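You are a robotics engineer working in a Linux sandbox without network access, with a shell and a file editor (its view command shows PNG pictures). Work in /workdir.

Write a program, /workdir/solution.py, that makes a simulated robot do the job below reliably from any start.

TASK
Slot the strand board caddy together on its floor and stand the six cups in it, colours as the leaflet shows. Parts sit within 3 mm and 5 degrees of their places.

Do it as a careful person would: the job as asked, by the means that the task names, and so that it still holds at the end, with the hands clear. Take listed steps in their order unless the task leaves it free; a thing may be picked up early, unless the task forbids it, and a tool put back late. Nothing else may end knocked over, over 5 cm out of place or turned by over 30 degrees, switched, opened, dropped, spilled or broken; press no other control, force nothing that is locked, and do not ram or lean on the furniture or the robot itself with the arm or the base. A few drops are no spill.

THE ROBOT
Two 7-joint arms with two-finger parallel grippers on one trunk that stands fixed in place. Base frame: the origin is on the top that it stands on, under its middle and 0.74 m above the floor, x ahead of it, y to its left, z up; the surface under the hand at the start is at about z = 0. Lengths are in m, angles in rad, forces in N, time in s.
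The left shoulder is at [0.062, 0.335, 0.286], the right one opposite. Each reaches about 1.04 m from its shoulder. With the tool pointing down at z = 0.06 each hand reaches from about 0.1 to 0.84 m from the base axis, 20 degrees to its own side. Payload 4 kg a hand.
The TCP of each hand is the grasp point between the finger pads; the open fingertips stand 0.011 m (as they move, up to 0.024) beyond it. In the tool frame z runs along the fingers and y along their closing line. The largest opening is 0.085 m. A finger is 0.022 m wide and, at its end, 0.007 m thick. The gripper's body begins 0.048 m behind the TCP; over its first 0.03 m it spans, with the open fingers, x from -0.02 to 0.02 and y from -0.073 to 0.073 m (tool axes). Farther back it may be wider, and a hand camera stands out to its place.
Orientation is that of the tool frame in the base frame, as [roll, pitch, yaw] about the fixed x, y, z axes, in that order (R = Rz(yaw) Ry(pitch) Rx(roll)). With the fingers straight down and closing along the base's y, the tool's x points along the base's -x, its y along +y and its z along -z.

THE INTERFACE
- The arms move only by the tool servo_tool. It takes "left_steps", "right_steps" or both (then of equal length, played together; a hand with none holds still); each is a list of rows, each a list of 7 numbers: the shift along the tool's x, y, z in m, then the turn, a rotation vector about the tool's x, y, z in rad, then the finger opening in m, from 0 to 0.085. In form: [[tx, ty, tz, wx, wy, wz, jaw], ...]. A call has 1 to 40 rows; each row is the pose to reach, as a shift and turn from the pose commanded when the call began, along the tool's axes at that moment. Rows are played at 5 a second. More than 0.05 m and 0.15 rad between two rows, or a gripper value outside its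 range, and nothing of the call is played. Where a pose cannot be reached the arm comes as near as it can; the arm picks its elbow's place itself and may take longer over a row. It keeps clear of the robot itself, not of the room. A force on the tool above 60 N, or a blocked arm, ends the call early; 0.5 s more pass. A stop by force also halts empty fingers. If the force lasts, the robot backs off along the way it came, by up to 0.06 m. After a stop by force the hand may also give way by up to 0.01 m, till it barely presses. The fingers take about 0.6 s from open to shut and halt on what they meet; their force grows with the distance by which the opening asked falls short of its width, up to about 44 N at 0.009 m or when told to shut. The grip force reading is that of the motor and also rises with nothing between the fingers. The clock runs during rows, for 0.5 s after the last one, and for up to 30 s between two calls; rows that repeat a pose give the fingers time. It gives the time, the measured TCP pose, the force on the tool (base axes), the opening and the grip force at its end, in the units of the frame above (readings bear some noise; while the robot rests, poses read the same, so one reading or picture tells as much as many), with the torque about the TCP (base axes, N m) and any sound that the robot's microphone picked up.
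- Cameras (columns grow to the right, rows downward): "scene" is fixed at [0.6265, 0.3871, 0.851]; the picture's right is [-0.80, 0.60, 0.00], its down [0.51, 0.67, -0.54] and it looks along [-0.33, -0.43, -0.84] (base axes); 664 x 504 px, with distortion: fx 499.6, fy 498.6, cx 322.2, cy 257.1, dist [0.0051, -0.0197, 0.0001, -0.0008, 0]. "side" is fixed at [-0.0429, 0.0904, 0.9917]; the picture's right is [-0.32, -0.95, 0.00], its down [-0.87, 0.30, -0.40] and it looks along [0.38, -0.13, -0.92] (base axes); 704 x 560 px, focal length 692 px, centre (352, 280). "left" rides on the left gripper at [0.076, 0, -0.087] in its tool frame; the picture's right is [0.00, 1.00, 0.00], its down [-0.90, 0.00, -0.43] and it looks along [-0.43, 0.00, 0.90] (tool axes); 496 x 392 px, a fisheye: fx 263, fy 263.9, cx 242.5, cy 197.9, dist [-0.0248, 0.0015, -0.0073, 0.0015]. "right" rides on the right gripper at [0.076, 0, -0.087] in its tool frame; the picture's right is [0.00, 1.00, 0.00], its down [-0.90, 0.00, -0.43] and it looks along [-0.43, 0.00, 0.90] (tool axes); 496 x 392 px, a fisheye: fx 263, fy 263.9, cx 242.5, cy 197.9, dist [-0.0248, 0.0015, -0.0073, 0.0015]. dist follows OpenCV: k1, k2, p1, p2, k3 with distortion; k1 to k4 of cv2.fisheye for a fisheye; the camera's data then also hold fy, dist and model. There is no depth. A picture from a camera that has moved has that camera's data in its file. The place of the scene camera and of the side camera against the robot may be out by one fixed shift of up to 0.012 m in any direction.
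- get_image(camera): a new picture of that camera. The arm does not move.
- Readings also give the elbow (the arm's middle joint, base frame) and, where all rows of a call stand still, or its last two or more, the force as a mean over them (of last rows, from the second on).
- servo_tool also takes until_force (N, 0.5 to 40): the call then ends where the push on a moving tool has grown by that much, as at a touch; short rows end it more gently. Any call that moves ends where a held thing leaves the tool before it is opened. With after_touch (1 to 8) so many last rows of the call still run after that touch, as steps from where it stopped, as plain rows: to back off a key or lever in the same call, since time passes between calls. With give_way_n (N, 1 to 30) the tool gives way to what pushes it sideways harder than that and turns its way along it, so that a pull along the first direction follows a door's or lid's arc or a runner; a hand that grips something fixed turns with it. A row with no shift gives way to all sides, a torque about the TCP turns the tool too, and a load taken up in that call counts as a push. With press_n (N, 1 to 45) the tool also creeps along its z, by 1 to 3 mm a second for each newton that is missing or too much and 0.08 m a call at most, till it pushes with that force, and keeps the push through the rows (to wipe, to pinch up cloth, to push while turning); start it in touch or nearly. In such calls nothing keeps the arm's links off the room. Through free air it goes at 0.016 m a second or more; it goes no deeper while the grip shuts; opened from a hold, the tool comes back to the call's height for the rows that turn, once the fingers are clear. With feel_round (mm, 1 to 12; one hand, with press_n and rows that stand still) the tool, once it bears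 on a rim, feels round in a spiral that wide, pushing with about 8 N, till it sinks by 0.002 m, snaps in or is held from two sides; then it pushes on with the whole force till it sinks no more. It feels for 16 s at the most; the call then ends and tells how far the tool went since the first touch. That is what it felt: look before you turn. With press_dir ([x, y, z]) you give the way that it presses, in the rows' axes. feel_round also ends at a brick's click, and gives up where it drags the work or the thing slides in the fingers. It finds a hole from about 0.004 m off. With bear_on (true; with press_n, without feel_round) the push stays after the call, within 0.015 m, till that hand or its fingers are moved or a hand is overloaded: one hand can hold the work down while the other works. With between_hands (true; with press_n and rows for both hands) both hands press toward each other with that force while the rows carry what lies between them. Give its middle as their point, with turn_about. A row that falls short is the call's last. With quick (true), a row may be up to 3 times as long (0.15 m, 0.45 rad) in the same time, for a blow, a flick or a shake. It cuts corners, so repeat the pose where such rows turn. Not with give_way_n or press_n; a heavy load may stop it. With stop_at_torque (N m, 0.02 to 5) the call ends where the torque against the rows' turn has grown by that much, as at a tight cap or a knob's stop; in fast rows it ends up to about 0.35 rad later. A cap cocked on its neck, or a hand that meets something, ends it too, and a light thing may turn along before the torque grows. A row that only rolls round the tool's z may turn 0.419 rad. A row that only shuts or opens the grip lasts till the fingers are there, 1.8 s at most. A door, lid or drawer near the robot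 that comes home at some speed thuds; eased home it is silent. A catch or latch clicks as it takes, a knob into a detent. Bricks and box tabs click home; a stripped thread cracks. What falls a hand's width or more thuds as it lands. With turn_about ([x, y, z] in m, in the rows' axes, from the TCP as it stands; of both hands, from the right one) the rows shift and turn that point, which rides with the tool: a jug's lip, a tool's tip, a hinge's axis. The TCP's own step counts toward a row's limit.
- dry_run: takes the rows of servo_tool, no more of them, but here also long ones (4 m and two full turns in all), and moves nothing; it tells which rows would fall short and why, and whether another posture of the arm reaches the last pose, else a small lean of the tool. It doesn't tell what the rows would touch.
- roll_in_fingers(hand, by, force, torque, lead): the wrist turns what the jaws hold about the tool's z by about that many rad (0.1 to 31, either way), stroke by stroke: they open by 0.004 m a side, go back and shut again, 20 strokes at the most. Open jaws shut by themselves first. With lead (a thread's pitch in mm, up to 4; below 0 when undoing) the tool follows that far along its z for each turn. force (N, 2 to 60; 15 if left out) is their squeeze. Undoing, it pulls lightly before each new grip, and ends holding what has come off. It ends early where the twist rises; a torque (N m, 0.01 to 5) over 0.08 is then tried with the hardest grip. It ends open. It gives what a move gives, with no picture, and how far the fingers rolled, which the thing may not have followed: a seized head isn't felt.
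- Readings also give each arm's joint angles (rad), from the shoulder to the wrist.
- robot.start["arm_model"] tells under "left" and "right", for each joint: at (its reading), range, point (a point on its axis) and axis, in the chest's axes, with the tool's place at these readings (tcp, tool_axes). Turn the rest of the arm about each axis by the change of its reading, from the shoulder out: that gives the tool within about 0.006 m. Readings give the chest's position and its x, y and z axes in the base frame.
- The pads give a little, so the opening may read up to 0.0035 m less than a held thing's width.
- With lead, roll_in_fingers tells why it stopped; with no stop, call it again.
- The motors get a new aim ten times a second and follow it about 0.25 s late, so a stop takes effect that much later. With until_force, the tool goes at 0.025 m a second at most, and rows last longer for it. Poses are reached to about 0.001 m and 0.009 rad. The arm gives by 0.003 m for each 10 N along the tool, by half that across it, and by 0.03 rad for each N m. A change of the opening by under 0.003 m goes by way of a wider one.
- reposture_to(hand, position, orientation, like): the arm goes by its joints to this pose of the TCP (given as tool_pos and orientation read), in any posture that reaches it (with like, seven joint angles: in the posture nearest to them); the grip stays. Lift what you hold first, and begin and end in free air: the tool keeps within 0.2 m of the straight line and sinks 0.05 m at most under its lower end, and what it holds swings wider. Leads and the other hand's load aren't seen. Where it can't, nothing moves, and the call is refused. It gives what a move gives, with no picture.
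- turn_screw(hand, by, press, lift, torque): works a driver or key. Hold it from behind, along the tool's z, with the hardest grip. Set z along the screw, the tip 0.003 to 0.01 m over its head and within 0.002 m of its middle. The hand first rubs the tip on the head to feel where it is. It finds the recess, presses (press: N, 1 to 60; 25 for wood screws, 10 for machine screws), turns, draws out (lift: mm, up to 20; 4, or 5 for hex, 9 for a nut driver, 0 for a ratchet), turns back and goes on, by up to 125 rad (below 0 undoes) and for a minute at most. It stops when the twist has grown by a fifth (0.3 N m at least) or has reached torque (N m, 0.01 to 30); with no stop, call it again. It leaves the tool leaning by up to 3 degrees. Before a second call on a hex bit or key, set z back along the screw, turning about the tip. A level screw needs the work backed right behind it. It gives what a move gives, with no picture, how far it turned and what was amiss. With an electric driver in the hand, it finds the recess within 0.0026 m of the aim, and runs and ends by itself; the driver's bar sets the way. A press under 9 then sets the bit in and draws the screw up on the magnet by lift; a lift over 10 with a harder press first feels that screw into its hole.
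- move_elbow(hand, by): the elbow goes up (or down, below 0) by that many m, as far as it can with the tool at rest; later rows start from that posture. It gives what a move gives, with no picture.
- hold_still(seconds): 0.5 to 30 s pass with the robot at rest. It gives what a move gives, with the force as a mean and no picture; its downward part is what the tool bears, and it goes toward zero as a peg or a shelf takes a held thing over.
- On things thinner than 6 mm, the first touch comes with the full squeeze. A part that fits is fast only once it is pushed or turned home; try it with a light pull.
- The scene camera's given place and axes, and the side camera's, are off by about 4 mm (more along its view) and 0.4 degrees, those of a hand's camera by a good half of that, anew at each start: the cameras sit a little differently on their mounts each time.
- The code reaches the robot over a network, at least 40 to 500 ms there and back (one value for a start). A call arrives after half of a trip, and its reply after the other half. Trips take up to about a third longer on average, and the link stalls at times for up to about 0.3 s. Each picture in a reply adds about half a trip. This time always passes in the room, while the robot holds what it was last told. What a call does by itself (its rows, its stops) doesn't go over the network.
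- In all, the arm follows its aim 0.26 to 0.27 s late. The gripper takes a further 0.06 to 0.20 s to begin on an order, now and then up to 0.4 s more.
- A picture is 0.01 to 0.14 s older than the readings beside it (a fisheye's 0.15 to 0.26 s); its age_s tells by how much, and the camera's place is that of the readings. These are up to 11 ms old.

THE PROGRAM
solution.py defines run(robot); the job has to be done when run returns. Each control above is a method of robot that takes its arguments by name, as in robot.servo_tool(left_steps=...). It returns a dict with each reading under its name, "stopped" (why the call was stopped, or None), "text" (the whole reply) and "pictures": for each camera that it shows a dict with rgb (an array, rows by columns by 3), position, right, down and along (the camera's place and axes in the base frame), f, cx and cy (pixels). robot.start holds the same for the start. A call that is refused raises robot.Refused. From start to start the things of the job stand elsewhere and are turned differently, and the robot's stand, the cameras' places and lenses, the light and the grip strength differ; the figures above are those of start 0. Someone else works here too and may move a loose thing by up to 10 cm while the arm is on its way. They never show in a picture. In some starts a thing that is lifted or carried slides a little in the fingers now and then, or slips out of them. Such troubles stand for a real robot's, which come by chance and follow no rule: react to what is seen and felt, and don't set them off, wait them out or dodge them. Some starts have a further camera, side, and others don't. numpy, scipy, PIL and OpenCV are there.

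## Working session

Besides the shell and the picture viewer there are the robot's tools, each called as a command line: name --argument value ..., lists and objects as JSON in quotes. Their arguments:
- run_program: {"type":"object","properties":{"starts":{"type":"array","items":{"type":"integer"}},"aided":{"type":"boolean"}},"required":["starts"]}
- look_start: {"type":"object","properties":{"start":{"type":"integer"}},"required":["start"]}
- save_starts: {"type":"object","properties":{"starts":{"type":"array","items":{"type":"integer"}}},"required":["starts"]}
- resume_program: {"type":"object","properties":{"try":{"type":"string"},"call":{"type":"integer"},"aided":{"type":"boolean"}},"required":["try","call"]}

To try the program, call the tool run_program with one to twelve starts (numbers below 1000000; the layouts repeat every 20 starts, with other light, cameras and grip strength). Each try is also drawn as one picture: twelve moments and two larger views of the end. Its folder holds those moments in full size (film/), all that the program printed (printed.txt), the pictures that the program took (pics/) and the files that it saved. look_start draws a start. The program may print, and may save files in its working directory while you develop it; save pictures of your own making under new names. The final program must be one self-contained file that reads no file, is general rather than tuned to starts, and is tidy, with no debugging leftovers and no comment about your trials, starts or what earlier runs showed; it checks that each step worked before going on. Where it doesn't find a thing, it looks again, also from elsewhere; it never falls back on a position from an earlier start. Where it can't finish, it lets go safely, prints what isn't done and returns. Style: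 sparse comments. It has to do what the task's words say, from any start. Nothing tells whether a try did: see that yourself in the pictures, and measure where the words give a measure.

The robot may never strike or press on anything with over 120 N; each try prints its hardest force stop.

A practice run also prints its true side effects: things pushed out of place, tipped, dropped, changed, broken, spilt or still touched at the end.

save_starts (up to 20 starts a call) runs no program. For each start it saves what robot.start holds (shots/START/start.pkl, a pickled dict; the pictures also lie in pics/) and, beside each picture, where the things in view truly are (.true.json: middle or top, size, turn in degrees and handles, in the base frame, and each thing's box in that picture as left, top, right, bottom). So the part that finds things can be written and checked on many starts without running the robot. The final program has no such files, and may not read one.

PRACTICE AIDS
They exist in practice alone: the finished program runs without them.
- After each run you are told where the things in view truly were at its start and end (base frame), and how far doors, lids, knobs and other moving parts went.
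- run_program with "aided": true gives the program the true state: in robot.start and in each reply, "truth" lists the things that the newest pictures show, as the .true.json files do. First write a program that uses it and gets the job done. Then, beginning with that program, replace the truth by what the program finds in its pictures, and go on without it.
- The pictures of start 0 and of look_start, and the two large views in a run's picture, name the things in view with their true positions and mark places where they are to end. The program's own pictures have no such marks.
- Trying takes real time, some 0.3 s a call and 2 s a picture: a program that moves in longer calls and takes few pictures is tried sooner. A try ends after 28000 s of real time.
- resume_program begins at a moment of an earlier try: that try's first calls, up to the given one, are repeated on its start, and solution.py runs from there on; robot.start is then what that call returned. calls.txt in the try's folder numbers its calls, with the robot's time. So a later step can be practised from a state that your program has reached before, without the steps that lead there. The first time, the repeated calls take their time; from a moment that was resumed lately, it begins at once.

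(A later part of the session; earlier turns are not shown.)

```bash
cd /workdir && cat src/a_geom.py src/b_vision.py
```

```text
"""Slot the strand board caddy together and stand the six cups in it."""
import itertools

import cv2
import numpy as np
from scipy.spatial import ConvexHull
from scipy.spatial.transform import Rotation

# The kit, in metres.
PITCH, THICK, WALL = 0.063, 0.009, 0.044
FLOOR_TOP, RACK_TOP, RACK_FOOT, RACK_PITCH = 0.012, 0.022, 0.006, 0.036
TAB, CUP_HALF, CUP_TOP, CUP_TAPER = 0.011, 0.0253, 0.062, 0.905
RACK_ORDER = ('side', 'cross', 'cross', 'side', 'cross', 'cross', 'handle')
COLOURS = ('red', 'yellow', 'blue')


class Trouble(Exception):
    """A step did not work out."""


class Lost(Trouble):
    """What a hand held has left it."""


# ---------------------------------------------------------------- frames

def frame(p=(0, 0, 0), turn=(0, 0, 0)):
    T = np.eye(4)
    T[:3, :3] = Rotation.from_rotvec(turn).as_matrix()
    T[:3, 3] = p
    return T


def flat(x, y, yaw, z=0.0):
    return frame((x, y, z), (0, 0, yaw))


def shift(x=0.0, y=0.0, z=0.0):
    return frame((x, y, z))


def inv(T):
    out = np.eye(4)
    out[:3, :3] = T[:3, :3].T
    out[:3, 3] = -T[:3, :3].T @ T[:3, 3]
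    return out


def apply(T, points):
    return np.asarray(points) @ T[:3, :3].T + T[:3, 3]


def twist(T):
    return np.r_[T[:3, 3], Rotation.from_matrix(T[:3, :3]).as_rotvec()]


def apart(A, B):
    d = twist(inv(A) @ B)
    return np.linalg.norm(d[:3]), np.linalg.norm(d[3:])


def heading(T):
    return np.arctan2(T[1, 0], T[0, 0])


def wrap(angle):
    return (angle + np.pi) % (2 * np.pi) - np.pi


def unit(v):
    return v / (np.linalg.norm(v, axis=-1, keepdims=True) + 1e-12)


DOWN = frame(turn=(np.pi, 0, 0))
HALF_TURN = flat(0, 0, np.pi)


def pointing_down(p, yaw, pitch=0.0):
    return flat(p[0], p[1], yaw, p[2]) @ DOWN @ frame(turn=(0, pitch, 0))


# ---------------------------------------------------------------- shapes

def box(x0, x1, y0, y1, z0, z1):
    return np.array(list(itertools.product((x0, x1), (y0, y1), (z0, z1))), float)


def prism(outline, half):
    return np.array([(x, y, z) for x, z in outline for y in (-half, half)], float)


def half_spaces(solids):
    out = []
    for corners in solids:
        planes = np.unique(ConvexHull(corners).equations.round(7), axis=0)
        out.append(planes[np.arange(8) % len(planes)])
    return np.array(out)


def rim_points(solids, step):
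    """Points along the edges of convex solids, and across their faces."""
    out = []
    for corners in solids:
        hull = ConvexHull(corners)
        pairs = {tuple(sorted(p)) for s in hull.simplices for p in itertools.combinations(s, 2)}
        for i, j in pairs:
            n = int(np.linalg.norm(corners[i] - corners[j]) / step) + 2
            out.append(np.linspace(corners[i], corners[j], n))
    points = np.vstack(out)
    return points[np.unique((points / (0.5 * step)).round(), axis=0, return_index=True)[1]]


def rounded(corners):
    """Outline through (x, z, radius) corners."""
    out = []
    for i, (x, z, r) in enumerate(corners):
        c = np.array([x, z])
        a = c + r * unit(np.array(corners[i - 1][:2]) - c)
        b = c + r * unit(np.array(corners[(i + 1) % len(corners)][:2]) - c)
        out += [(1 - t) ** 2 * a + 2 * t * (1 - t) * c + t * t * b for t in (0, .33, .67, 1)] if r else [c]
    return np.array(out)


def mirrored(half):
    return half + [(-x, z, r) for x, z, r in half[::-1]]


def ring_edges(lower, upper, hole=False):
    """Edges (start, end, normal, normal) of the solid between two like outlines."""
    axis = unit(np.mean(upper - lower, axis=0))
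    step = np.roll(lower, -1, axis=0) - lower
    turn = np.sign(np.cross(lower, step).sum(axis=0) @ axis) * (-1 if hole else 1)
    sides = turn * unit(np.cross(step, upper - lower))
    edges = []
    for i in range(len(lower)):
        j = (i + 1) % len(lower)
        if np.linalg.norm(step[i]) > 0.004:
            edges += [(lower[i], lower[j], -axis, sides[i]), (upper[i], upper[j], axis, sides[i])]
        if turn * np.cross(step[i - 1], step[i]) @ axis > 0:
            edges.append((lower[i], upper[i], sides[i - 1], sides[i]))
    return edges


def level_ring(outline, z0, z1, hole=False, taper=1.0):
    return ring_edges(np.array([(x * taper, y * taper, z0) for x, y in outline]),
                      np.array([(x, y, z1) for x, y in outline]), hole)


def rectangle(x, y, hx, hy, r=0.0):
    return rounded([(x - hx, y - hy, r), (x + hx, y - hy, r), (x + hx, y + hy, r), (x - hx, y + hy, r)])


class Shape:
    def __init__(self, solids, edges=(), step=0.003):
        self.corners = np.vstack(solids)
        self.planes = half_spaces(solids)
        self.skin = rim_points(solids, 0.008) if edges else None
        samples = []
        for a, b, n1, n2 in edges:
            length = np.linalg.norm(b - a)
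            spare = min(0.0015, 0.2 * length) / length
            for t in np.linspace(spare, 1 - spare, max(4, int(length / step))):
                samples.append((a + t * (b - a), unit(b - a), n1, n2))
        self.samples = np.array(samples)


def board_shape(half_outline, blocks, hole=None):
    """Blocks are convex outlines that fill the board's half; those off the middle are mirrored."""
    edges = []
    for outline, inner in ((rounded(mirrored(half_outline)), False), (hole, True)):
        if outline is not None:
            faces = prism(outline, THICK / 2)
            edges += ring_edges(faces[0::2], faces[1::2], inner)
    blocks = blocks + [[(-x, z) for x, z in b] for b in blocks if min(x for x, _ in b) > 0]
    return Shape([prism(b, THICK / 2) for b in blocks], edges)


def notch(x, mouth, foot, way):
    return [(x - way * 0.005, mouth, 0.0025), (x - way * 0.005, foot, 0),
            (x + way * 0.005, foot, 0), (x + way * 0.005, mouth, 0.0025)]


def block(x0, x1, root, end, cut0=0.0, cut1=0.0):
    way = np.sign(end - root)
    return [(x0, root), (x0, end - way * cut0), (x0 + cut0, end), (x1 - cut1, end), (x1, end - way * cut1), (x1, root)]


def kit_shapes():
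    mid, near, far, c = WALL / 2, PITCH / 2, 1.5 * PITCH, 0.002
    side = board_shape(
        [(0.048, 0, 0), (0.048, -TAB, c), (0.078, -TAB, c), (0.078, 0, 0), (0.113, 0, 0), (0.113, WALL, 0.005)]
        + notch(far, WALL, mid, -1) + notch(near, WALL, mid, -1),
        [block(-0.113, 0.113, 0, mid), block(0.048, 0.078, 0, -TAB), block(-0.0265, 0.0265, mid, WALL, c, c),
         block(0.0365, 0.0895, mid, WALL, c, c), block(0.0995, 0.113, mid, WALL, c, 0.004)])
    cross = board_shape(
        notch(PITCH, 0, mid, 1) + [(0.0815, 0, 0), (0.0815, WALL, 0.005), (0.005, WALL, 0.0025), (0.005, mid, 0)],
        [block(0.005, 0.0815, mid, WALL, c, 0.004), block(-0.058, 0.058, mid, 0), block(0.068, 0.0815, mid, 0)])
    handle = board_shape(
        notch(near, 0, mid, 1) + notch(far, 0, mid, 1)
        + [(0.113, 0, 0), (0.113, WALL, 0.005), (0.0875, WALL, 0.005), (0.057, 0.12, 0.009)],
        [block(-0.113, 0.113, mid, WALL, 0.004, 0.004), block(-0.0265, 0.0265, mid, 0), block(0.0365, 0.0895, mid, 0),
         block(0.0995, 0.113, mid, 0), [(-0.0875, WALL), (0.0875, WALL), (0.0755, 0.074), (-0.0755, 0.074)],
         [(0.041, 0.074), (0.0755, 0.074), (0.065, 0.1), (0.041, 0.1)],
         [(-0.065, 0.1), (0.065, 0.1), (0.06, 0.113), (0.05, 0.12), (-0.05, 0.12), (-0.06, 0.113)]],
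        rectangle(0, 0.087, 0.041, 0.013, 0.01))
    edges = level_ring(rectangle(0, 0, 0.117, 0.085), -FLOOR_TOP, 0)
    for x, y in itertools.product((-PITCH, PITCH), repeat=2):
        edges += [e for e in level_ring(rectangle(x, y, 0.0153, 0.0047), -FLOOR_TOP, 0, True) if e[2][2] > 0.9]
    floor = Shape([box(-0.117, 0.117, *y, -FLOOR_TOP, 0) for y in ((-0.085, -0.0677), (-0.0583, 0.0583), (0.0677, 0.085))]
                  + [box(*x, -0.07, 0.07, -FLOOR_TOP, 0) for x in ((-0.117, -0.0783), (-0.0477, 0.0477), (0.0783, 0.117))],
                  edges)
    rack = Shape([box(-0.122, 0.122, -0.126, 0.126, 0, RACK_TOP)], level_ring(rectangle(0, 0, 0.122, 0.126), 0, RACK_TOP))
    h = CUP_HALF
    solid = box(-h, h, -h, h, 0, CUP_TOP)
    solid[::2, :2] *= CUP_TAPER
    cup = Shape([solid], level_ring(rectangle(0, 0, h, h, 0.003), 0, CUP_TOP, taper=CUP_TAPER), 0.002)
    leaflet = Shape([np.array([(x, y, z) for x in (-0.21, 0.21) for y, z in ((0, 0), (0.193, 0.265), (0.193, 0))])])
    foot = Shape([box(-0.11, 0.071, -0.027, 0.027, 0.083, 0.11), box(-0.048, 0.048, -0.046, 0.046, 0, 0.083)])
    return dict(side=side, cross=cross, handle=handle, floor=floor, rack=rack, cup=cup, leaflet=leaflet, foot=foot)


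SHAPES = kit_shapes()


class Body:
    """A thing of the kit. With a parent, its pose is given in the parent's frame."""

    def __init__(self, kind, pose, parent=None, colour='wood'):
        self.kind, self.shape, self.colour = kind, SHAPES[kind], colour
        self.local, self.parent = pose, parent

    @property
    def pose(self):
        return self.local if self.parent is None else self.parent.pose @ self.local

    def put(self, pose, parent=None):
        self.parent = parent
        self.local = pose if parent is None else inv(parent.pose) @ pose

    def __str__(self):
        return f'{self.colour} cup' if self.kind == 'cup' else self.kind + ' board' * (self.kind in RACK_ORDER)


def placed_planes(planes, T):
    normals = planes[..., :3] @ T[:3, :3].T
    return np.concatenate([normals, (planes[..., 3] - normals @ T[:3, 3])[..., None]], axis=-1)


def rack_slot(index, kind):
    return shift(0, (index - 3) * RACK_PITCH, RACK_FOOT + TAB * (kind == 'side'))


# ---------------------------------------------------------------- gripper

def tip_reach(jaw):
    return np.interp(jaw, (0, 0.02, 0.054, 0.085), (0.0245, 0.024, 0.0195, 0.011))


def gripper_solids(jaw):
    h, tip = jaw / 2, tip_reach(jaw)
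    wide, rear = np.interp(jaw, (0, 0.02, 0.054, 0.085), (0.063, 0.065, 0.067, 0.066)), -0.066 - 0.2 * jaw
    solids = [box(-0.02, 0.02, -0.042, 0.042, -0.097, -0.048), box(-0.038, 0.038, -0.038, 0.038, -0.145, -0.097),
              box(-0.058, -0.03, -0.024, 0.024, -0.118, -0.077), box(0.038, 0.094, -0.016, 0.016, -0.115, -0.073),
              box(0.03, 0.092, -0.046, 0.046, -0.168, -0.138)]
    for s in (-1, 1):
        knuckle = [(h + 0.002, tip - 0.037), (h + 0.015, tip - 0.037), (h + 0.03, tip - 0.045),
                   (wide, rear), (0.04, -0.09), (0.012, -0.06)]
        solids += [box(-0.011, 0.011, s * h, s * (h + 0.007), tip - 0.038, tip),
                   box(-0.011, 0.011, s * (h + 0.007), s * (h + 0.0135), tip - 0.038, tip - 0.007),
                   np.array([(x, s * y, z) for y, z in knuckle for x in (-0.0195, 0.0195)])]
    return solids


_GRIPPERS = {}


def gripper(jaw):
    """Half spaces and skin points of the gripper in the tool frame."""
    key = round(jaw / 0.002)
    if key not in _GRIPPERS:
        solids = gripper_solids(key * 0.002)
        _GRIPPERS[key] = half_spaces(solids), np.vstack([rim_points(solids[:5], 0.014), rim_points(solids[5:], 0.008)])
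    return _GRIPPERS[key]


# ---------------------------------------------------------------- pictures

PLANAR = np.array([0.03, 0.03, 0, 0, 0, 0.3])
FIXED = np.zeros(6)
MOUNT_PLAY = np.array([0.003, 0.003, 0.003, 0.005, 0.005, 0.005])
CONTRAST = {'lit': (1, 0, 0), 'rack': (-0.5, -1.5, 2), 'wood': (2.2, -1.7, -0.5), 'red': (1, -1, 0),
            'yellow': (0.6, 0.4, -1.1), 'blue': (-1, -0.3, 1.2)}


class Mount:
    """How a camera really sits against its given place."""

    def __init__(self):
        self.local = np.eye(4)
        self.fitted, self.tint = False, None


def camera_pose(picture):
    axes = np.array([picture[k] for k in ('right', 'down', 'along')], float).T
    return frame(picture['position'], Rotation.from_matrix(axes).as_rotvec())


class View:
    def __init__(self, picture, mount, hand=None, jaw=0.085, links=()):
        self.data, self.mount, self.hand, self.jaw, self.links = picture, mount, hand, jaw, links
        self.rgb = np.ascontiguousarray(picture['rgb'][..., :3]).astype(np.float32)
        self.given = camera_pose(picture)
        self.focal = np.array([picture['f'], picture.get('fy', picture['f'])], float)
        self.centre = np.array([picture['cx'], picture['cy']], float)
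        self.dist = np.r_[picture.get('dist', []), np.zeros(5)]
        self.fisheye = picture.get('model') == 'fisheye'
        self.size = np.array(self.rgb.shape[1::-1])
        self.labels = None

    @property
    def pose(self):
        return self.given @ self.mount.local

    def lens(self, p):
        x, y, z, k = p[..., 0], p[..., 1], p[..., 2], self.dist
        if self.fisheye:
            r = np.hypot(x, y) + 1e-12
            t = np.minimum(np.arctan2(r, z), 1.45)
            s = t * t
            gain = t * (1 + s * (k[0] + s * (k[1] + s * (k[2] + s * k[3])))) / r
            u, v = x * gain, y * gain
        else:
            u, v = x / np.maximum(z, 1e-3), y / np.maximum(z, 1e-3)
            s = np.minimum(u * u + v * v, 1.0)
            gain = 1 + s * (k[0] + s * (k[1] + s * k[4]))
            u, v = (u * gain + 2 * k[2] * u * v + k[3] * (s + 2 * u * u),
                    v * gain + 2 * k[3] * u * v + k[2] * (s + 2 * v * v))
        return np.stack([u, v], axis=-1) * self.focal + self.centre

    def project(self, points):
        return self.lens(apply(inv(self.pose), points))

    def on_plane(self, pixel, z):
        goal = (np.asarray(pixel, float) - self.centre) / self.focal
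        ray = np.r_[goal, 1.0]
        for _ in range(30):
            ray[:2] += goal - (self.lens(ray) - self.centre) / self.focal
        T = self.pose
        ray = T[:3, :3] @ ray
        return T[:3, 3] + ray * (z - T[2, 3]) / min(ray[2], -0.05)

    def inside(self, uv, margin=3):
        ok = np.all((uv > margin) & (uv < self.size - 1 - margin), axis=-1)
        return ok & (np.linalg.norm(uv - self.centre, axis=-1) < 1.0 * self.focal[0] - margin) if self.fisheye else ok

    def sample(self, image, uv):
        grid = np.clip(uv.reshape(len(uv), -1, 2), -9, 9999).astype(np.float32)
        out = cv2.remap(image, grid[..., 0], grid[..., 1], cv2.INTER_LINEAR)
        return out.reshape(uv.shape[:-1] + image.shape[2:])

    def own_hand(self):
        if self.hand is None:
            return np.zeros((0, 8, 4))
        planes = np.delete(gripper(self.jaw)[0], 3, axis=0)
        return placed_planes(planes - [0, 0, 0, 0.0015], self.hand)


def first_hits(eye, points, planes):
    """For rays from the eye (0) through the points (1): where each first meets a solid, which, and on what face."""
    if not len(planes) or not len(points):
        return np.full(len(points), np.inf), np.zeros(len(points), int), np.zeros((len(points), 3))
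    rate = ((points - eye) @ planes[..., :3].reshape(-1, 3).T).reshape(len(points), -1, 8)
    rate[np.abs(rate) < 1e-12] = 1e-12
    t = -(planes[..., :3] @ eye + planes[..., 3]) / rate
    entries = np.where(rate < 0, t, -np.inf)
    enter, leave = entries.max(axis=2), np.where(rate > 0, t, np.inf).min(axis=2)
    enter = np.where((enter < leave) & (enter > 0), enter, np.inf)
    which, rows = enter.argmin(axis=1), np.arange(len(points))
    return enter[rows, which], which, planes[which, entries[rows, which].argmax(axis=1), :3]


def visible_edges(view, body, scene):
    """Edge samples of a body that the view should show: place, tangent, outward way, and which contrast."""
    T, eye = body.pose, view.pose[:3, 3]
    local = body.shape.samples
    point = apply(T, local[:, 0])
    n1, n2 = local[:, 2] @ T[:3, :3].T, local[:, 3] @ T[:3, :3].T
    sight = unit(eye - point)
    f1, f2 = (n1 * sight).sum(axis=1), (n2 * sight).sum(axis=1)
    crease = (f1 > 0) & (f2 > 0)
    first = np.where(crease, n1[:, 2] > n2[:, 2], f1 > 0)[:, None]
    seen, other = np.where(first, n1, n2), np.where(first, n2, n1)
    lit = (seen[:, 2] > 0.8) & (body.colour == 'wood')
    keep = np.where(crease, lit & (other[:, 2] < 0.5), (f1 > 0) | (f2 > 0)) & view.inside(view.project(point), 5)
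    local, point, seen, other, lit, crease, sight = (a[keep] for a in (local, point, seen, other, lit, crease, sight))
    tangent = local[:, 1] @ T[:3, :3].T
    out = unit(np.cross(tangent, sight))
    along_face = other - seen * (other * seen).sum(axis=1, keepdims=True)
    out *= np.where((out * along_face).sum(axis=1) > 0, 1, -1)[:, None]
    bodies = [body] + [b for b in scene if b is not body]
    planes = np.concatenate([placed_planes(b.shape.planes, b.pose) for b in bodies] + [view.own_hand()])
    colour = np.concatenate([[b.colour] * len(b.shape.planes) for b in bodies] + [['hand'] * len(view.own_hand())])
    span = np.linalg.norm(eye - point, axis=1)
    pixel = (span / view.focal[0])[:, None]
    front = 1 - 0.005 / span
    keep = first_hits(eye, point + 0.1 * pixel * out, planes)[0] > front
    t, which, face = first_hits(eye, point + np.maximum(2.5 * pixel, 0.0012) * out, planes)
    alike = np.isfinite(t) & (colour[which] == body.colour)
    keep &= ((t > front) | (crease & alike)) & (~alike | (lit & (face[:, 2] < 0.5)))
    if body.colour == 'wood':
        keep &= ~(np.isfinite(t) & np.isin(colour[which], ('red', 'yellow', 'paper')))
    weights = np.where(lit[:, None], CONTRAST['lit'], CONTRAST[body.colour])
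    return local[keep, 0], tangent[keep], out[keep], weights[keep]


def measure_edges(view, body, scene, reach):
    """Look across each expected edge for the real one, up to reach metres away."""
    local, tangent, out, weights = visible_edges(view, body, scene)
    if not len(local):
        return None
    point = apply(body.pose, local)
    uv = view.project(point)
    along = unit(view.project(point + 1e-4 * tangent) - uv)
    across = along[:, ::-1] * [1, -1]
    outward = ((view.project(point + 1e-4 * out) - uv) * across).sum(axis=1) / 1e-4
    across *= np.sign(outward)[:, None]
    span = np.clip(np.abs(outward) * reach, 2.0, 30.0)
    steps = np.arange(-int(span.max()) - 2, int(span.max()) + 2.1, 0.5)
    line = uv[:, None] + steps[:, None] * across[:, None]
    profile = sum(view.sample(view.rgb, line + k * along[:, None]) for k in (-1, 0, 1)) / 3
    profile = np.einsum('nsc,nc->ns', profile, weights)
    drop = (profile[:, :-4] + profile[:, 1:-3] - profile[:, 3:-1] - profile[:, 4:]) / 2
    steps = steps[2:-2]
    drop *= view.inside(line[:, 2:-2])
    peak = (drop[:, 1:-1] >= drop[:, :-2]) & (drop[:, 1:-1] > drop[:, 2:])
    ratio = np.abs(steps[1:-1]) / span[:, None]
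    score = np.where(peak & (ratio <= 1), drop[:, 1:-1] * (1 - 0.5 * ratio ** 2), 0)
    rows, best = np.arange(len(uv)), score.argmax(axis=1) + 1
    a, b, c = drop[rows, best - 1], drop[rows, best], drop[rows, best + 1]
    offset = steps[best] + 0.25 * np.clip((a - c) / np.minimum(a - 2 * b + c, -1e-6), -1, 1)
    weight = np.clip((score.max(axis=1) - 5) / 25, 0, 1)
    return local, uv + offset[:, None] * across, across, weight, span


def lineage(body):
    return [] if body is None else [body] + lineage(getattr(body, 'parent', None))


class Fit:
    """Moves things and camera mounts (free: thing -> play per axis) till their edges lie on those in the views."""

    def __init__(self, views, bodies, scene, free, reaches=(0.006, 0.003, 0.0012, 0.0008)):
        self.free = {thing: np.asarray(play, float) for thing, play in free.items()}
        self.origin = {thing: thing.local for thing in free}
        self.spread = {thing: play.copy() for thing, play in self.free.items()}
        self.found = []
        for reach in reaches:
            found = [(v, b, measure_edges(v, b, scene, reach)) for v in views for b in bodies]
            self.found = [f for f in found if f[2] is not None]
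            for softness in (0.6, 0.35, 0.2, 0.2):
                self.step(softness)

    def residual(self, view, body, edges):
        local, target, across = edges[:3]
        p = apply(inv(view.pose) @ body.pose, local)
        return p, ((view.lens(p) - target) * across).sum(axis=1)

    def step(self, softness):
        things = list(self.free)
        play = np.concatenate([self.free[t] for t in things] + [[0.5]])
        moved = np.concatenate([twist(inv(self.origin[t]) @ t.local) for t in things] + [[0]])
        use = play > 0
        stiff = 1 / np.where(use, play, 1) ** 2
        H, g = np.diag(stiff), stiff * moved
        for view, body, edges in self.found:
            p, r = self.residual(view, body, edges)
            uv = view.lens(p)
            slope = np.stack([((view.lens(p + 1e-5 * e) - uv) * edges[2]).sum(axis=1) / 1e-5 for e in np.eye(3)], axis=1)
            J = np.zeros((len(r), len(play)))
            J[:, -1] = 1
            for i, thing in enumerate(things):
                if thing is view.mount:
                    J[:, 6 * i:6 * i + 6] = -np.c_[slope, np.cross(p, slope)]
                elif thing in lineage(body):
                    back = inv(thing.pose) @ view.pose
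                    way = slope @ back[:3, :3].T
                    J[:, 6 * i:6 * i + 6] = np.c_[way, np.cross(apply(back, p), way)]
            w = edges[3] / (1 + (r / np.maximum(softness * edges[4], 0.5)) ** 2) ** 2 / 0.7 ** 2
            H += (J.T * w) @ J
            g += (J.T * w) @ r
        cover = np.linalg.inv(H[np.ix_(use, use)])
        change, spread = np.zeros(len(play)), np.zeros(len(play))
        change[use], spread[use] = -cover @ g[use], np.sqrt(np.diag(cover))
        for i, thing in enumerate(things):
            thing.local = thing.local @ frame(change[6 * i:6 * i + 3], change[6 * i + 3:6 * i + 6])
            self.spread[thing] = spread[6 * i:6 * i + 6]

    def agreement(self, body=None, view=None):
        """Share of the expected edge samples that lie on an edge in the picture, and how many do."""
        hits = [(np.abs(self.residual(v, b, e)[1]) < 1.0) & (e[3] > 0.15) for v, b, e in self.found
                if body in (None, b) and view in (None, v)]
        hits = np.concatenate(hits) if hits else np.zeros(1, bool)
        return hits.mean(), int(hits.sum())

    def undo(self):
        for thing, local in self.origin.items():
            thing.local = local
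```

```bash
cd /workdir && cat src/b_z_grain.py src/c_find.py src/d_motion.py
```

```text
class Grain:
    """The marks along a held board's top edge; how they shift in the hand's picture tells how it has slid."""

    def __init__(self, view, body):
        self.first, self.eye = body.local, (inv(view.hand) @ view.pose)[:3, 3]
        self.angles = np.arange(-1.12, 0.33, 1 / view.focal[1])
        rays = np.c_[np.sin(self.angles), 0 * self.angles, np.cos(self.angles)]
        eye = self.eye * (1, 0, 1) + (0, body.local[1, 3], 0)
        span = first_hits(eye, eye + rays, placed_planes(body.shape.planes, body.local))[0]
        on_board = np.isfinite(span)
        points = eye + np.interp(self.angles, self.angles[on_board], span[on_board])[:, None] * rays
        self.pixels = view.project(apply(view.hand, points[:, None] + np.outer(np.linspace(-0.003, 0.003, 9), (0, 1, 0))))
        level = view.sample(view.rgb, self.pixels).mean(axis=(1, 2))
        past_palm = np.cumsum(level > 0.7 * np.median(level)) > 1
        self.used = np.flatnonzero(np.convolve(on_board & (past_palm | (self.angles > -0.96)), np.ones(7), 'same') > 6.5)
        self.points, self.marks = points[self.used], self.read(view)[self.used]

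    def read(self, view):
        level = np.log(view.sample(view.rgb, self.pixels).mean(axis=2) + 12)
        slope = np.gradient(cv2.GaussianBlur(level, (0, 0), 0.9), axis=0)
        slope -= cv2.GaussianBlur(slope, (0, 0), 5)
        return slope / np.sqrt(cv2.GaussianBlur(slope ** 2, (0, 0), 7) + 0.004 ** 2)

    def slid(self, view, last):
        """The board's pose in the hand now, and how well its marks match."""
        now = self.read(view)
        table = np.pad(self.marks @ now.T, ((0, 0), (1, 2))) / np.sqrt((self.marks ** 2).sum() * (now[self.used] ** 2).sum())
        x, z, rows = self.points[:, 0], self.points[:, 2], np.arange(len(self.points))
        best = before = twist(last @ inv(self.first))[[0, 2, 4]]
        for steps, counts in (((0.0005, 0.0008, 0.014), (12, 22, 10)), ((0.0002, 0.0003, 0.004), (5, 6, 6)),
                              ((0.00007, 0.0001, 0.0013), (4, 5, 4))):
            grid = np.stack(np.meshgrid(*(s * np.arange(-n, n + 1) for s, n in zip(steps, counts))), axis=-1).reshape(-1, 3) + best
            dx, dz, pitch = grid.T[..., None].astype(np.float32)
            cos, sin = np.cos(pitch), np.sin(pitch)
            angle = np.arctan2(cos * x + sin * z + dx - self.eye[0], cos * z - sin * x + dz - self.eye[2])
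            at = np.clip((angle - self.angles[0]) / (self.angles[1] - self.angles[0]) + 1, 0, len(now) + 1)
            low = at.astype(int)
            match = (table[rows, low] * (low + 1 - at) + table[rows, low + 1] * (at - low)).sum(axis=1)
            pick = np.argmax(match - 0.03 * np.sqrt(np.abs(grid - before) / (0.002, 0.005, 0.006)).sum(axis=1))
            best = grid[pick]
        return frame((best[0], 0, best[1]), (0, best[2], 0)) @ self.first, match[pick]


# ---------------------------------------------------------------- finding things

LABELS = ('unseen', 'table', 'rack', 'wood', 'white', 'red', 'yellow', 'blue', 'other')
CELL = 0.004


def robot_mask(view):
    mask = np.zeros(view.rgb.shape[:2], np.uint8)
    back = inv(view.pose)
    for a, b, radius in view.links:
        for p in apply(back, np.linspace(a, b, 16)):
            span = np.linalg.norm(p)
            if span > radius + 0.02 and p[2] > 0.3 * span:
                stretch = 1.1 if view.fisheye else (span / p[2]) ** 1.5
                size = view.focal[0] * stretch * np.tan(np.arcsin((radius + 0.01) / span))
                cv2.circle(mask, np.int32(view.lens(p)).tolist(), int(size), 1, -1)
    if view.hand is not None:
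        solids = gripper_solids(view.jaw)
        for corners in solids[:2] + solids[5:]:
            p = apply(back @ view.hand, np.vstack([corners, (corners + np.roll(corners, 1, axis=0)) / 2]))
            cv2.fillConvexPoly(mask, cv2.convexHull(np.int32(view.lens(p))), 1)
    pixels = np.stack(np.meshgrid(*map(np.arange, view.size)), axis=-1)
    return (cv2.dilate(mask, np.ones((9, 9))) > 0) | ~view.inside(pixels, 1)


def label(view):
    """Each pixel's index in LABELS; colours are judged against the table's."""
    if view.labels is None:
        smooth = cv2.GaussianBlur(view.rgb, (0, 0), 0.8)
        level = np.log(smooth + 8)
        tint = level[..., ::2] - level[..., 1:2]
        unseen = robot_mask(view) | (smooth.max(axis=2) < 14)
        if view.mount.tint is None:
            uv = view.project(np.array(list(itertools.product(np.arange(0.05, 0.65, 0.01), np.arange(-0.55, 0.45, 0.01), [0]))))
            seen = view.sample(tint, uv[view.inside(uv)])
            green = np.minimum(-seen[:, 0], 0.03 - seen[:, 1])
            view.mount.tint = np.median(seen[green > np.quantile(green, 0.75)], axis=0)
            for _ in range(6):
                view.mount.tint = seen[np.argsort(np.linalg.norm(seen - view.mount.tint, axis=1))[:len(seen) // 4]].mean(axis=0)
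        a, b = np.moveaxis(tint - view.mount.tint, -1, 0)
        table = np.hypot(a + 0.01, b - 0.01) < 0.085
        pale = (a > 0.05) & (a < 0.37) & (b > -0.37) & (b < 0.13)
        bright = smooth[..., 0] > min(1.25 * np.median(np.r_[smooth[..., 0][table & ~unseen], 120]), 235)
        view.labels = np.select(
            [unseen, table, np.hypot(a + 0.06, b - 0.17) < 0.09, pale & (a - b > 0.17), pale & bright,
             (a > 0.4) & (b > 0.1 - 0.25 * a), (b < -0.37) & (a < 0.45 - 0.15 * b), (b > 0.26) & (a < 0.08)], range(8), 8).astype(np.uint8)
    return view.labels


def labels_at(view, points):
    u, v = np.moveaxis(np.clip(np.rint(view.project(points)), 0, view.size - 1).astype(int), -1, 0)
    return label(view)[v, u]


def worth(rest=-1.0, **values):
    return np.array([0] + [values.get(name, rest) for name in LABELS[1:]], np.float32)


LOOKS_LIKE = {'wood': worth(-0.2, wood=1, white=0.8, table=-1), 'rack': worth(-0.6, rack=1, wood=0, white=0),
              'paper': worth(0.45, white=1, table=-1, rack=-1, other=0),
              **{c: worth(-0.6, table=-1, **{c: 1}) for c in COLOURS}}


def likeness(views, bodies, scene):
    """The share of the things' expected pixels that have their colour, and the share of them that is in sight."""
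    corners = np.vstack([apply(b.pose, b.shape.corners) for b in bodies])
    middle = (corners.min(axis=0) + corners.max(axis=0)) / 2
    marks = np.linspace(-1, 1, 50) * np.linalg.norm(corners - middle, axis=1).max()
    everything = bodies + [b for b in scene if b not in bodies]
    planes = np.concatenate([placed_planes(b.shape.planes, b.pose) for b in everything])
    owner = np.concatenate([[i] * len(b.shape.planes) for i, b in enumerate(everything)])
    fits = np.array([LOOKS_LIKE[b.colour] > 0.5 for b in bodies])
    good = seen = sight = 0
    for view in views:
        eye = view.pose[:3, 3]
        points = middle + np.stack(np.meshgrid(marks, marks), axis=-1).reshape(-1, 2) @ np.linalg.svd([middle - eye])[2][1:]
        points = points[np.isfinite(first_hits(eye, points, planes[owner < len(bodies)])[0])]
        labels = labels_at(view, points)
        first = owner[first_hits(eye, points, planes)[1]]
        use = (first < len(bodies)) & (labels > 0)
        good, seen = good + fits[first[use], labels[use]].sum(), seen + use.sum()
        sight = max(sight, use.sum() / max(len(use), 1))
    return good / max(seen, 1), sight


class Chart:
    """Views laid over one another on level planes above a part of the table."""

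    def __init__(self, views, low=(-0.15, -0.95), high=(0.95, 0.85)):
        self.views, self.planes = views, {}
        self.grid = np.stack(np.meshgrid(*(np.arange(a, b, CELL) for a, b in zip(low, high))), axis=-1)

    def evidence(self, z, values):
        if z not in self.planes:
            points = np.dstack([self.grid, np.full(self.grid.shape[:2], z)])
            self.planes[z] = np.array([labels_at(view, points) for view in self.views])
        return values[self.planes[z]].sum(axis=0) / ((self.planes[z] > 0).sum(axis=0) + 0.3).astype(np.float32)

    def bare(self):
        return self.evidence(0.0, worth(-0.25, table=1)) > 0.1

    def guesses(self, body, levels, yaws, count, allowed=None):
        """Likely places of a thing that keeps its height and lean: (score, pose), the best first."""
        rest = shift(*-body.pose[:2, 3]) @ body.pose
        size = np.linalg.norm(apply(rest, body.shape.corners)[:, :2], axis=1).max()
        reach = int((size + 0.03) / CELL)
        cells = np.stack(np.meshgrid(*[CELL * np.arange(-reach, reach + 1)] * 2), axis=-1)
        values = LOOKS_LIKE[body.colour]
        maps = [self.evidence(z, values) for z in levels] + [self.evidence(levels[0], worth(0, table=1) - (values > 0.5))]
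        planes = placed_planes(body.shape.planes, rest)
        gaps = [(np.einsum('xyc,skc->xysk', cells, planes[..., :2]) + planes[..., 2] * z + planes[..., 3]).max(axis=3).min(axis=2)
                for z in levels]
        parts = [gap < 0.001 for gap in gaps] + [(gaps[0] > 0.006) & (gaps[0] < 0.026)]
        shares = [0.6 / len(levels)] * len(levels) + [0.4]
        parts = [np.float32(share * part / part.sum()) for share, part in zip(shares, parts)]
        best, best_yaw = np.full(self.grid.shape[:2], -9, np.float32), np.zeros(self.grid.shape[:2])
        for yaw in yaws:
            turn = cv2.getRotationMatrix2D((reach, reach), -np.degrees(yaw), 1)
            score = sum(cv2.filter2D(image, -1, cv2.warpAffine(part, turn, part.shape), borderType=cv2.BORDER_CONSTANT)
                        for image, part in zip(maps, parts))
            best_yaw[score > best], best = yaw, np.maximum(best, score)
        if allowed is not None:
            best[~allowed] = -9
        found = []
        for _ in range(count):
            at = np.unravel_index(best.argmax(), best.shape)
            found.append((best[at], flat(*self.grid[at], best_yaw[at]) @ rest))
            best[np.linalg.norm(self.grid - self.grid[at], axis=-1) < 1.2 * size] = -9
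        return found


def read_pattern(views, leaflet):
    """The colours in the leaflet's picture from above: two rows of three squares, 37 mm apart."""
    across, up = np.meshgrid(np.arange(-0.23, 0.23, 0.002), np.arange(0.33, -0.02, -0.002))
    face = apply(leaflet.pose, np.dstack([across, up * 0.589, up * 0.808]))
    readings = []
    for view in views:
        labels = labels_at(view, face)
        shares = np.array([cv2.blur(np.float32(labels == LABELS.index(c)), (7, 7)) for c in COLOURS])
        squares = np.array([np.roll(shares, (-18 * row, -int(18.5 * column)), axis=(1, 2)) for row in (0, 1) for column in (0, 1, 2)])
        between = np.roll(shares.sum(axis=0), (-9, -9), axis=(0, 1)) + np.roll(shares.sum(axis=0), (-9, -28), axis=(0, 1))
        score = squares.max(axis=1).min(axis=0) - between / 2
        row, column = np.unravel_index(score.argmax(), score.shape)
        reading = tuple(COLOURS[i] for i in squares[:, :, row, column].argmax(axis=1))
        if score.max() > 0.5 and sorted(reading) == sorted(2 * COLOURS):
            readings.append(reading)
    return max(readings, key=readings.count, default=None)


LEVELS = {'floor': [0.011], 'rack': [0.021], 'cup': [0.058, 0.03, 0.005], 'leaflet': [0.002, 0.08]}
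SYMMETRY = {'floor': np.pi, 'rack': np.pi / 2, 'cup': np.pi / 2}


def standing_guesses(chart, body, count):
    step = 0.1 if body.kind == 'cup' else 0.04
    yaws = np.arange(-0.28, 0.29, 0.035) if body.kind == 'leaflet' else np.arange(-0.5, 0.5, step / SYMMETRY[body.kind]) * SYMMETRY[body.kind]
    return chart.guesses(body, LEVELS[body.kind], yaws, count)


class Findings:
    """The kit and its surroundings as the first views show them."""

    def __init__(self, views):
        chart = Chart(views)
        self.missing, self.leaflets, self.cups, self.pattern = [], [], [], None
        self.floor = Body('floor', shift(z=FLOOR_TOP))
        self.rack = Body('rack', np.eye(4), colour='rack')
        self.boards = [Body(kind, rack_slot(i, kind), self.rack) for i, kind in enumerate(RACK_ORDER)]
        for body, least in ((self.floor, 0.6), (self.rack, 0.3)):
            score, body.local = standing_guesses(chart, body, 1)[0]
            self.missing += [str(body)] * int(score < least)
        turns = [self.rack.local @ flat(0, 0, k * np.pi / 2) for k in range(4)]
        self.rack.local = max(turns, key=lambda T: likeness(views, [Body('handle', T @ self.boards[-1].local)], [])[0])
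        for colour in COLOURS:
            for score, T in standing_guesses(chart, Body('cup', np.eye(4), colour=colour), 2):
                self.cups.append(Body('cup', T, colour=colour))
                self.missing += [f'{colour} cup'] * int(score < 0.42 or likeness(views, self.cups[-1:], [])[0] < 0.55)
        for score, T in standing_guesses(chart, Body('leaflet', flat(0, 0, -np.pi / 2), colour='paper'), 3):
            leaflet = Body('leaflet', T, colour='paper')
            if score > 0.2 and likeness(views, [leaflet], [])[0] > 0.42 and all(apart(T, b.pose)[0] > 0.4 for b in self.leaflets):
                self.leaflets.append(leaflet)
                self.pattern = self.pattern or read_pattern(views, leaflet)
        self.missing += ['colour pattern'] * (self.pattern is None)
        bare = chart.bare()
        self.table = np.array([chart.grid[0, bare.sum(axis=0) > 25, 0].max(), chart.grid[bare.sum(axis=1) > 50, 0, 1].max()]) - 0.015
        for body in [self.floor, self.rack] + self.cups:
            corners = apply(body.pose, body.shape.corners)[:, :2]
            outline = corners + 0.015 * unit(corners - body.pose[:2, 3])
            bare = cv2.fillConvexPoly(np.uint8(bare), cv2.convexHull(np.int32((outline - chart.grid[0, 0]) / CELL)), 1)
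        self.corner, self.elbow_room = chart.grid[0, 0], CELL * cv2.distanceTransform(bare, cv2.DIST_L2, 5)

    def bare_round(self, x, y):
        """How far the table is bare round a point, the kit's own parts aside."""
        column, row = np.int32((np.array([x, y]) - self.corner) / CELL)
        return self.elbow_room[row, column]


# ---------------------------------------------------------------- arms

HAND_LENGTH = 0.3095
POLE = [((0, 0, 0.1), (-0.14, 0, 0.57), 0.022), ((-0.14, 0, 0.57), (-0.13, 0, 0.8), 0.03),
        ((-0.11, -0.03, 0.84), (-0.11, 0.03, 0.84), 0.07)]


class Arm:
    def __init__(self, name, start):
        model, chest = start['arm_model'][name], np.array(start['chest position'])
        self.name, self.sign = name, np.sign(-model['axis'][6][2] * model['tool_axes'][2][2])
        self.zero, self.limits = np.array(model['at']), np.array(model['range'])
        self.points, self.axes = np.array(model['point']) + chest, unit(np.array(model['axis']))
        self.home = frame(model['tcp'] + chest, Rotation.from_matrix(np.array(model['tool_axes']).T).as_rotvec())
        self.shoulder = np.r_[self.points[0, :2], self.points[1, 2]]
        self.mount, self.jaw, self.held, self.grain, self.width = Mount(), 0.085, None, None, 0.0
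        self.update(start)
        self.aim, self.camera = self.pose, inv(self.pose) @ camera_pose(start['pictures'][name])
        inward = -0.15 * np.sign(self.shoulder[1])
        self.ready, self.parked = self.from_polar(0.36, inward, 0.42, 0, 0, 0), self.from_polar(0.2, inward, 0.82, 0, 0, 1.25)
        self.tucked = self.from_polar(0.22, inward, 0.42, 0, 0, 0)
        q = self.elbow_up(self.reach(self.joints, self.sweep(self.joints, self.pose, self.tucked)))
        self.ready_joints = self.elbow_up(self.reach(q, self.sweep(q, self.tucked, self.ready)))
        self.park_joints = self.reach(self.ready_joints, self.sweep(self.ready_joints, self.ready, self.parked))

    def update(self, reply):
        def get(key):
            return np.array(reply[f'{self.name}_{key}'], float)
        self.pose = frame(get('tool_pos'), Rotation.from_euler('xyz', get('orientation')).as_rotvec())
        self.joints, self.force, self.moment = get('joint angles'), get('force'), get('moment')
        self.opening = float(get('opening'))

    def forward(self, q):
        turns = Rotation.from_rotvec(self.axes * (q - self.zero)[:, None]).as_matrix()
        T, points, axes = np.eye(4), np.zeros((7, 3)), np.zeros((7, 3))
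        for i in range(7):
            points[i], axes[i] = T[:3, :3] @ self.points[i] + T[:3, 3], T[:3, :3] @ self.axes[i]
            T[:3, :3] = T[:3, :3] @ turns[i]
            T[:3, 3] = points[i] - T[:3, :3] @ self.points[i]
        return T @ self.home, points, axes

    @staticmethod
    def jacobian(T, points, axes):
        return np.vstack([np.cross(axes, T[:3, 3] - points).T, axes.T])

    def in_range(self, q, spare=0.0):
        room = np.minimum(q - self.limits[:, 0], self.limits[:, 1] - q) - spare
        return np.all(room > (0.15, 0.1, 0.15, 0.02, 0.15, 0.05, 0.15)) and q[3] > 0.3 + 3 * spare

    def follow(self, q, goal):
        """The joints after a short move by least joint motion, as the arm makes it; None if out of range."""
        for _ in range(8):
            T, points, axes = self.forward(q)
            error = np.r_[goal[:3, 3] - T[:3, 3], Rotation.from_matrix(goal[:3, :3] @ T[:3, :3].T).as_rotvec()]
            if np.abs(error).max() < 5e-4:
                return q if self.in_range(q) else None
            J = self.jacobian(T, points, axes)
            q = q + J.T @ np.linalg.solve(J @ J.T + 1e-4 * np.eye(6), error)
        return None

    def elbow(self, q):
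        return self.forward(q)[1][3]

    def elbow_up(self, q):
        """The posture for the same tool pose with the elbow at its highest."""
        goal = self.forward(q)[0]
        for _ in range(40):
            way = 0.12 * np.linalg.svd(self.jacobian(*self.forward(q)))[2][-1]
            near = [p for p in (self.follow(q + way, goal), self.follow(q - way, goal)) if p is not None]
            best = max([q] + near, key=lambda p: self.elbow(p)[2])
            if best is q:
                break
            q = best
        return q

    def capsules(self, q):
        """Column, upper arm, forearm, wrist and hand."""
        T, p, _ = self.forward(q)
        return [(self.shoulder * (1, 1, 0), self.shoulder, 0.048), (p[1], p[3], 0.055), (p[3], p[5], 0.05),
                (p[5], apply(T, (0, 0, -0.15)), 0.048), (apply(T, (0.015, 0, -0.15)), apply(T, (0.015, 0, -0.05)), 0.085)]

    def polar(self, T):
        """Wrist radius and bearing from the shoulder, tool height, tool yaw against the bearing, and tool lean."""
        wrist = apply(T, (0, 0, -HAND_LENGTH)) - self.shoulder
        bearing = np.arctan2(wrist[1], wrist[0])
        axis = np.cross((0, 0, -1), T[:3, 2])
        lean = unit(axis) * np.arctan2(np.linalg.norm(axis), -T[2, 2])
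        upright = frame(turn=-lean) @ T
        return np.r_[np.hypot(*wrist[:2]), bearing, T[2, 3], wrap(heading(upright) - bearing), (lean @ upright[:3, :3])[:2]]

    def from_polar(self, radius, bearing, z, yaw, *lean):
        T = flat(0, 0, bearing + yaw) @ DOWN @ frame(turn=(*lean, 0))
        T[:3, 3] = self.shoulder + radius * np.array([np.cos(bearing), np.sin(bearing), 0]) + HAND_LENGTH * T[:3, 2]
        T[2, 3] = z
        return T

    def sweep(self, q, start, goal, bulge=0.0, step=0.04, turn=0.13):
        """Poses round the shoulder, with the tool turning the way that the wrist allows."""
        a, b = self.polar(start), self.polar(goal)
        a[3] = self.sign * q[6] + wrap(a[3] - self.sign * q[6])
        out = np.array([4 * bulge, 0, 0, 0, 0, 0])
        return paced(lambda f: self.from_polar(*(a + f * (b - a) + f * (1 - f) * out)), step, turn)

    def reach(self, q, poses):
        for T in poses:
            q = None if q is None else self.follow(q, T)
        return q

    def strain(self, T):
        """A rough cost of a tool pose; infinite where it is out of reach."""
        radius, bearing, _, yaw, *lean = self.polar(T)
        span = np.linalg.norm(apply(T, (0, 0, -HAND_LENGTH)) - self.shoulder)
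        if not 0.256 < span < 0.715 or radius < 0.12 or abs(yaw) > 2.85 or abs(bearing) > 2.2:
            return np.inf
        return (max(0, 0.31 - span) / 0.05) ** 2 + (max(0, span - 0.64) / 0.07) ** 2 + (max(0, abs(yaw) - 2.0) / 0.7) ** 2


def raised(T, dz):
    return shift(z=dz) @ T


def blend(A, B):
    turn = twist(inv(A) @ B)
    return lambda f: A @ frame(f * turn[:3], f * turn[3:])


def paced(way, step, turn):
    """Poses along way(0..1), at most step and turn apart, eased in and out."""
    marks = np.linspace(0, 1, 13)
    poses = [way(f) for f in marks]
    gaps = np.array([apart(a, b) for a, b in zip(poses, poses[1:])])
    effort = np.r_[0, np.cumsum(np.maximum(gaps[:, 0] / step, gaps[:, 1] / turn))]
    if effort[-1] < 1e-3:
        return []
    for n in itertools.count(1):
        pace = np.minimum(1, np.minimum(np.arange(1, n + 1), np.arange(n, 0, -1)) / 2.5)
        if pace.sum() >= effort[-1]:
            return [way(f) for f in np.interp(np.cumsum(pace) / pace.sum(), effort / effort[-1], marks)]


def straight(A, B, step=0.03, turn=0.1):
    return paced(blend(A, B), step, turn)


def segment_gap(points, a, b):
    a, along = np.asarray(a, float), np.subtract(b, a)
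    t = np.clip((points - a) @ along / (along @ along), 0, 1)
    return np.linalg.norm(points - a - t[:, None] * along, axis=1)


class Room:
    """What one arm must keep clear of. Plans are made with room to spare."""

    def __init__(self, bodies, capsules, walls, spare=False):
        self.spare = spare
        self.bodies = [(placed_planes(b.shape.planes, b.pose), apply(b.pose, b.shape.corners)) for b in bodies]
        self.bodies = [(planes, c.min(axis=0), c.max(axis=0)) for planes, c in self.bodies]
        self.capsules, self.walls = POLE + capsules, walls

    def gap(self, points, within):
        best = min(points[:, 2].min() + 0.002, (self.walls - points[:, :2]).min())
        for planes, low, high in self.bodies:
            near = points[np.all((points > low - within) & (points < high + within), axis=1)]
            if len(near):
                best = min(best, (np.einsum('skc,nc->nsk', planes[..., :3], near) + planes[..., 3]).max(axis=2).min())
        return best

    def robot_gap(self, points, own):
        return min(segment_gap(points, a, b).min() - r for a, b, r in self.capsules + own)

    def hand_clear(self, arm, T, jaw, margin, own=()):
        points = apply(T, gripper(jaw)[1])
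        column = (arm.shoulder * (1, 1, 0), arm.shoulder, 0.052)
        return self.gap(points, 0.02) > margin and self.robot_gap(points[::3], [column, *own]) > 0.004 + 0.002 * self.spare

    def clear(self, arm, q, T, jaw, margin, load=None, sag=0.0):
        if not arm.in_range(q, 0.06 * self.spare):
            return False
        links, extra = arm.capsules(q), 0.006 * self.spare
        for i, (a, b, radius) in enumerate(links[1:4]):
            points = np.linspace(a, b, 12)
            if min(self.gap(points, 0.08), self.robot_gap(points, links[:1] if i == 2 else []) - 0.01) < radius + 0.008 + extra:
                return False
        if not self.hand_clear(arm, T, jaw, margin, links[1:2]):
            return False
        if load is not None:
            points = apply(T, load)
            points = np.vstack([points, points - (0, 0, sag)]) if sag else points
            return self.gap(points, 0.02) > margin and self.robot_gap(points, links[:2]) > 0.015
        return True

    def trace(self, arm, q, poses, jaw, margin, load=None, sag=0.0):
        """The joints at the end of these poses, or None if one is out of reach or not clear."""
        for T in poses:
            q = arm.follow(q, T)
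            if q is None or not self.clear(arm, q, T, jaw, margin, load, sag):
                return None
        return q

    def route(self, arm, q, start, goal, jaw, load=None):
        """The lowest clear way up, across and down: its poses and the joints at its end, or None."""
        step, turn = (0.04, 0.13) if load is None else (0.03, 0.11)
        end = arm.reach(q, arm.sweep(q, start, goal, 0, 0.08, 0.3))
        if end is not None and not self.clear(arm, end, goal, jaw, 0.001, load):
            return None
        lowest = max(start[2, 3], goal[2, 3]) if max(start[2, 3], goal[2, 3]) < 0.25 else min(start[2, 3], goal[2, 3])
        for bulge, rise in itertools.product((0, 0.1, -0.1), (0, 0.03, 0.06, 0.1, 0.15, 0.22)):
            over = [raised(T, max(0, lowest + rise - T[2, 3])) for T in (start, goal)]
            legs = [(straight(start, over[0], step), -0.002, 0),
                    (arm.sweep(q, *over, bulge, step, turn), 0.013 + 0.002 * self.spare, 0.012),
                    (straight(over[1], goal, step), 0.001 + 0.002 * self.spare, 0)]
            end = q
            for poses, margin, sag in legs:
                end = None if end is None else self.trace(arm, end, poses, jaw, margin, load, sag)
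            if end is not None:
                return [T for leg in legs for T in leg[0]], end
        return None
```

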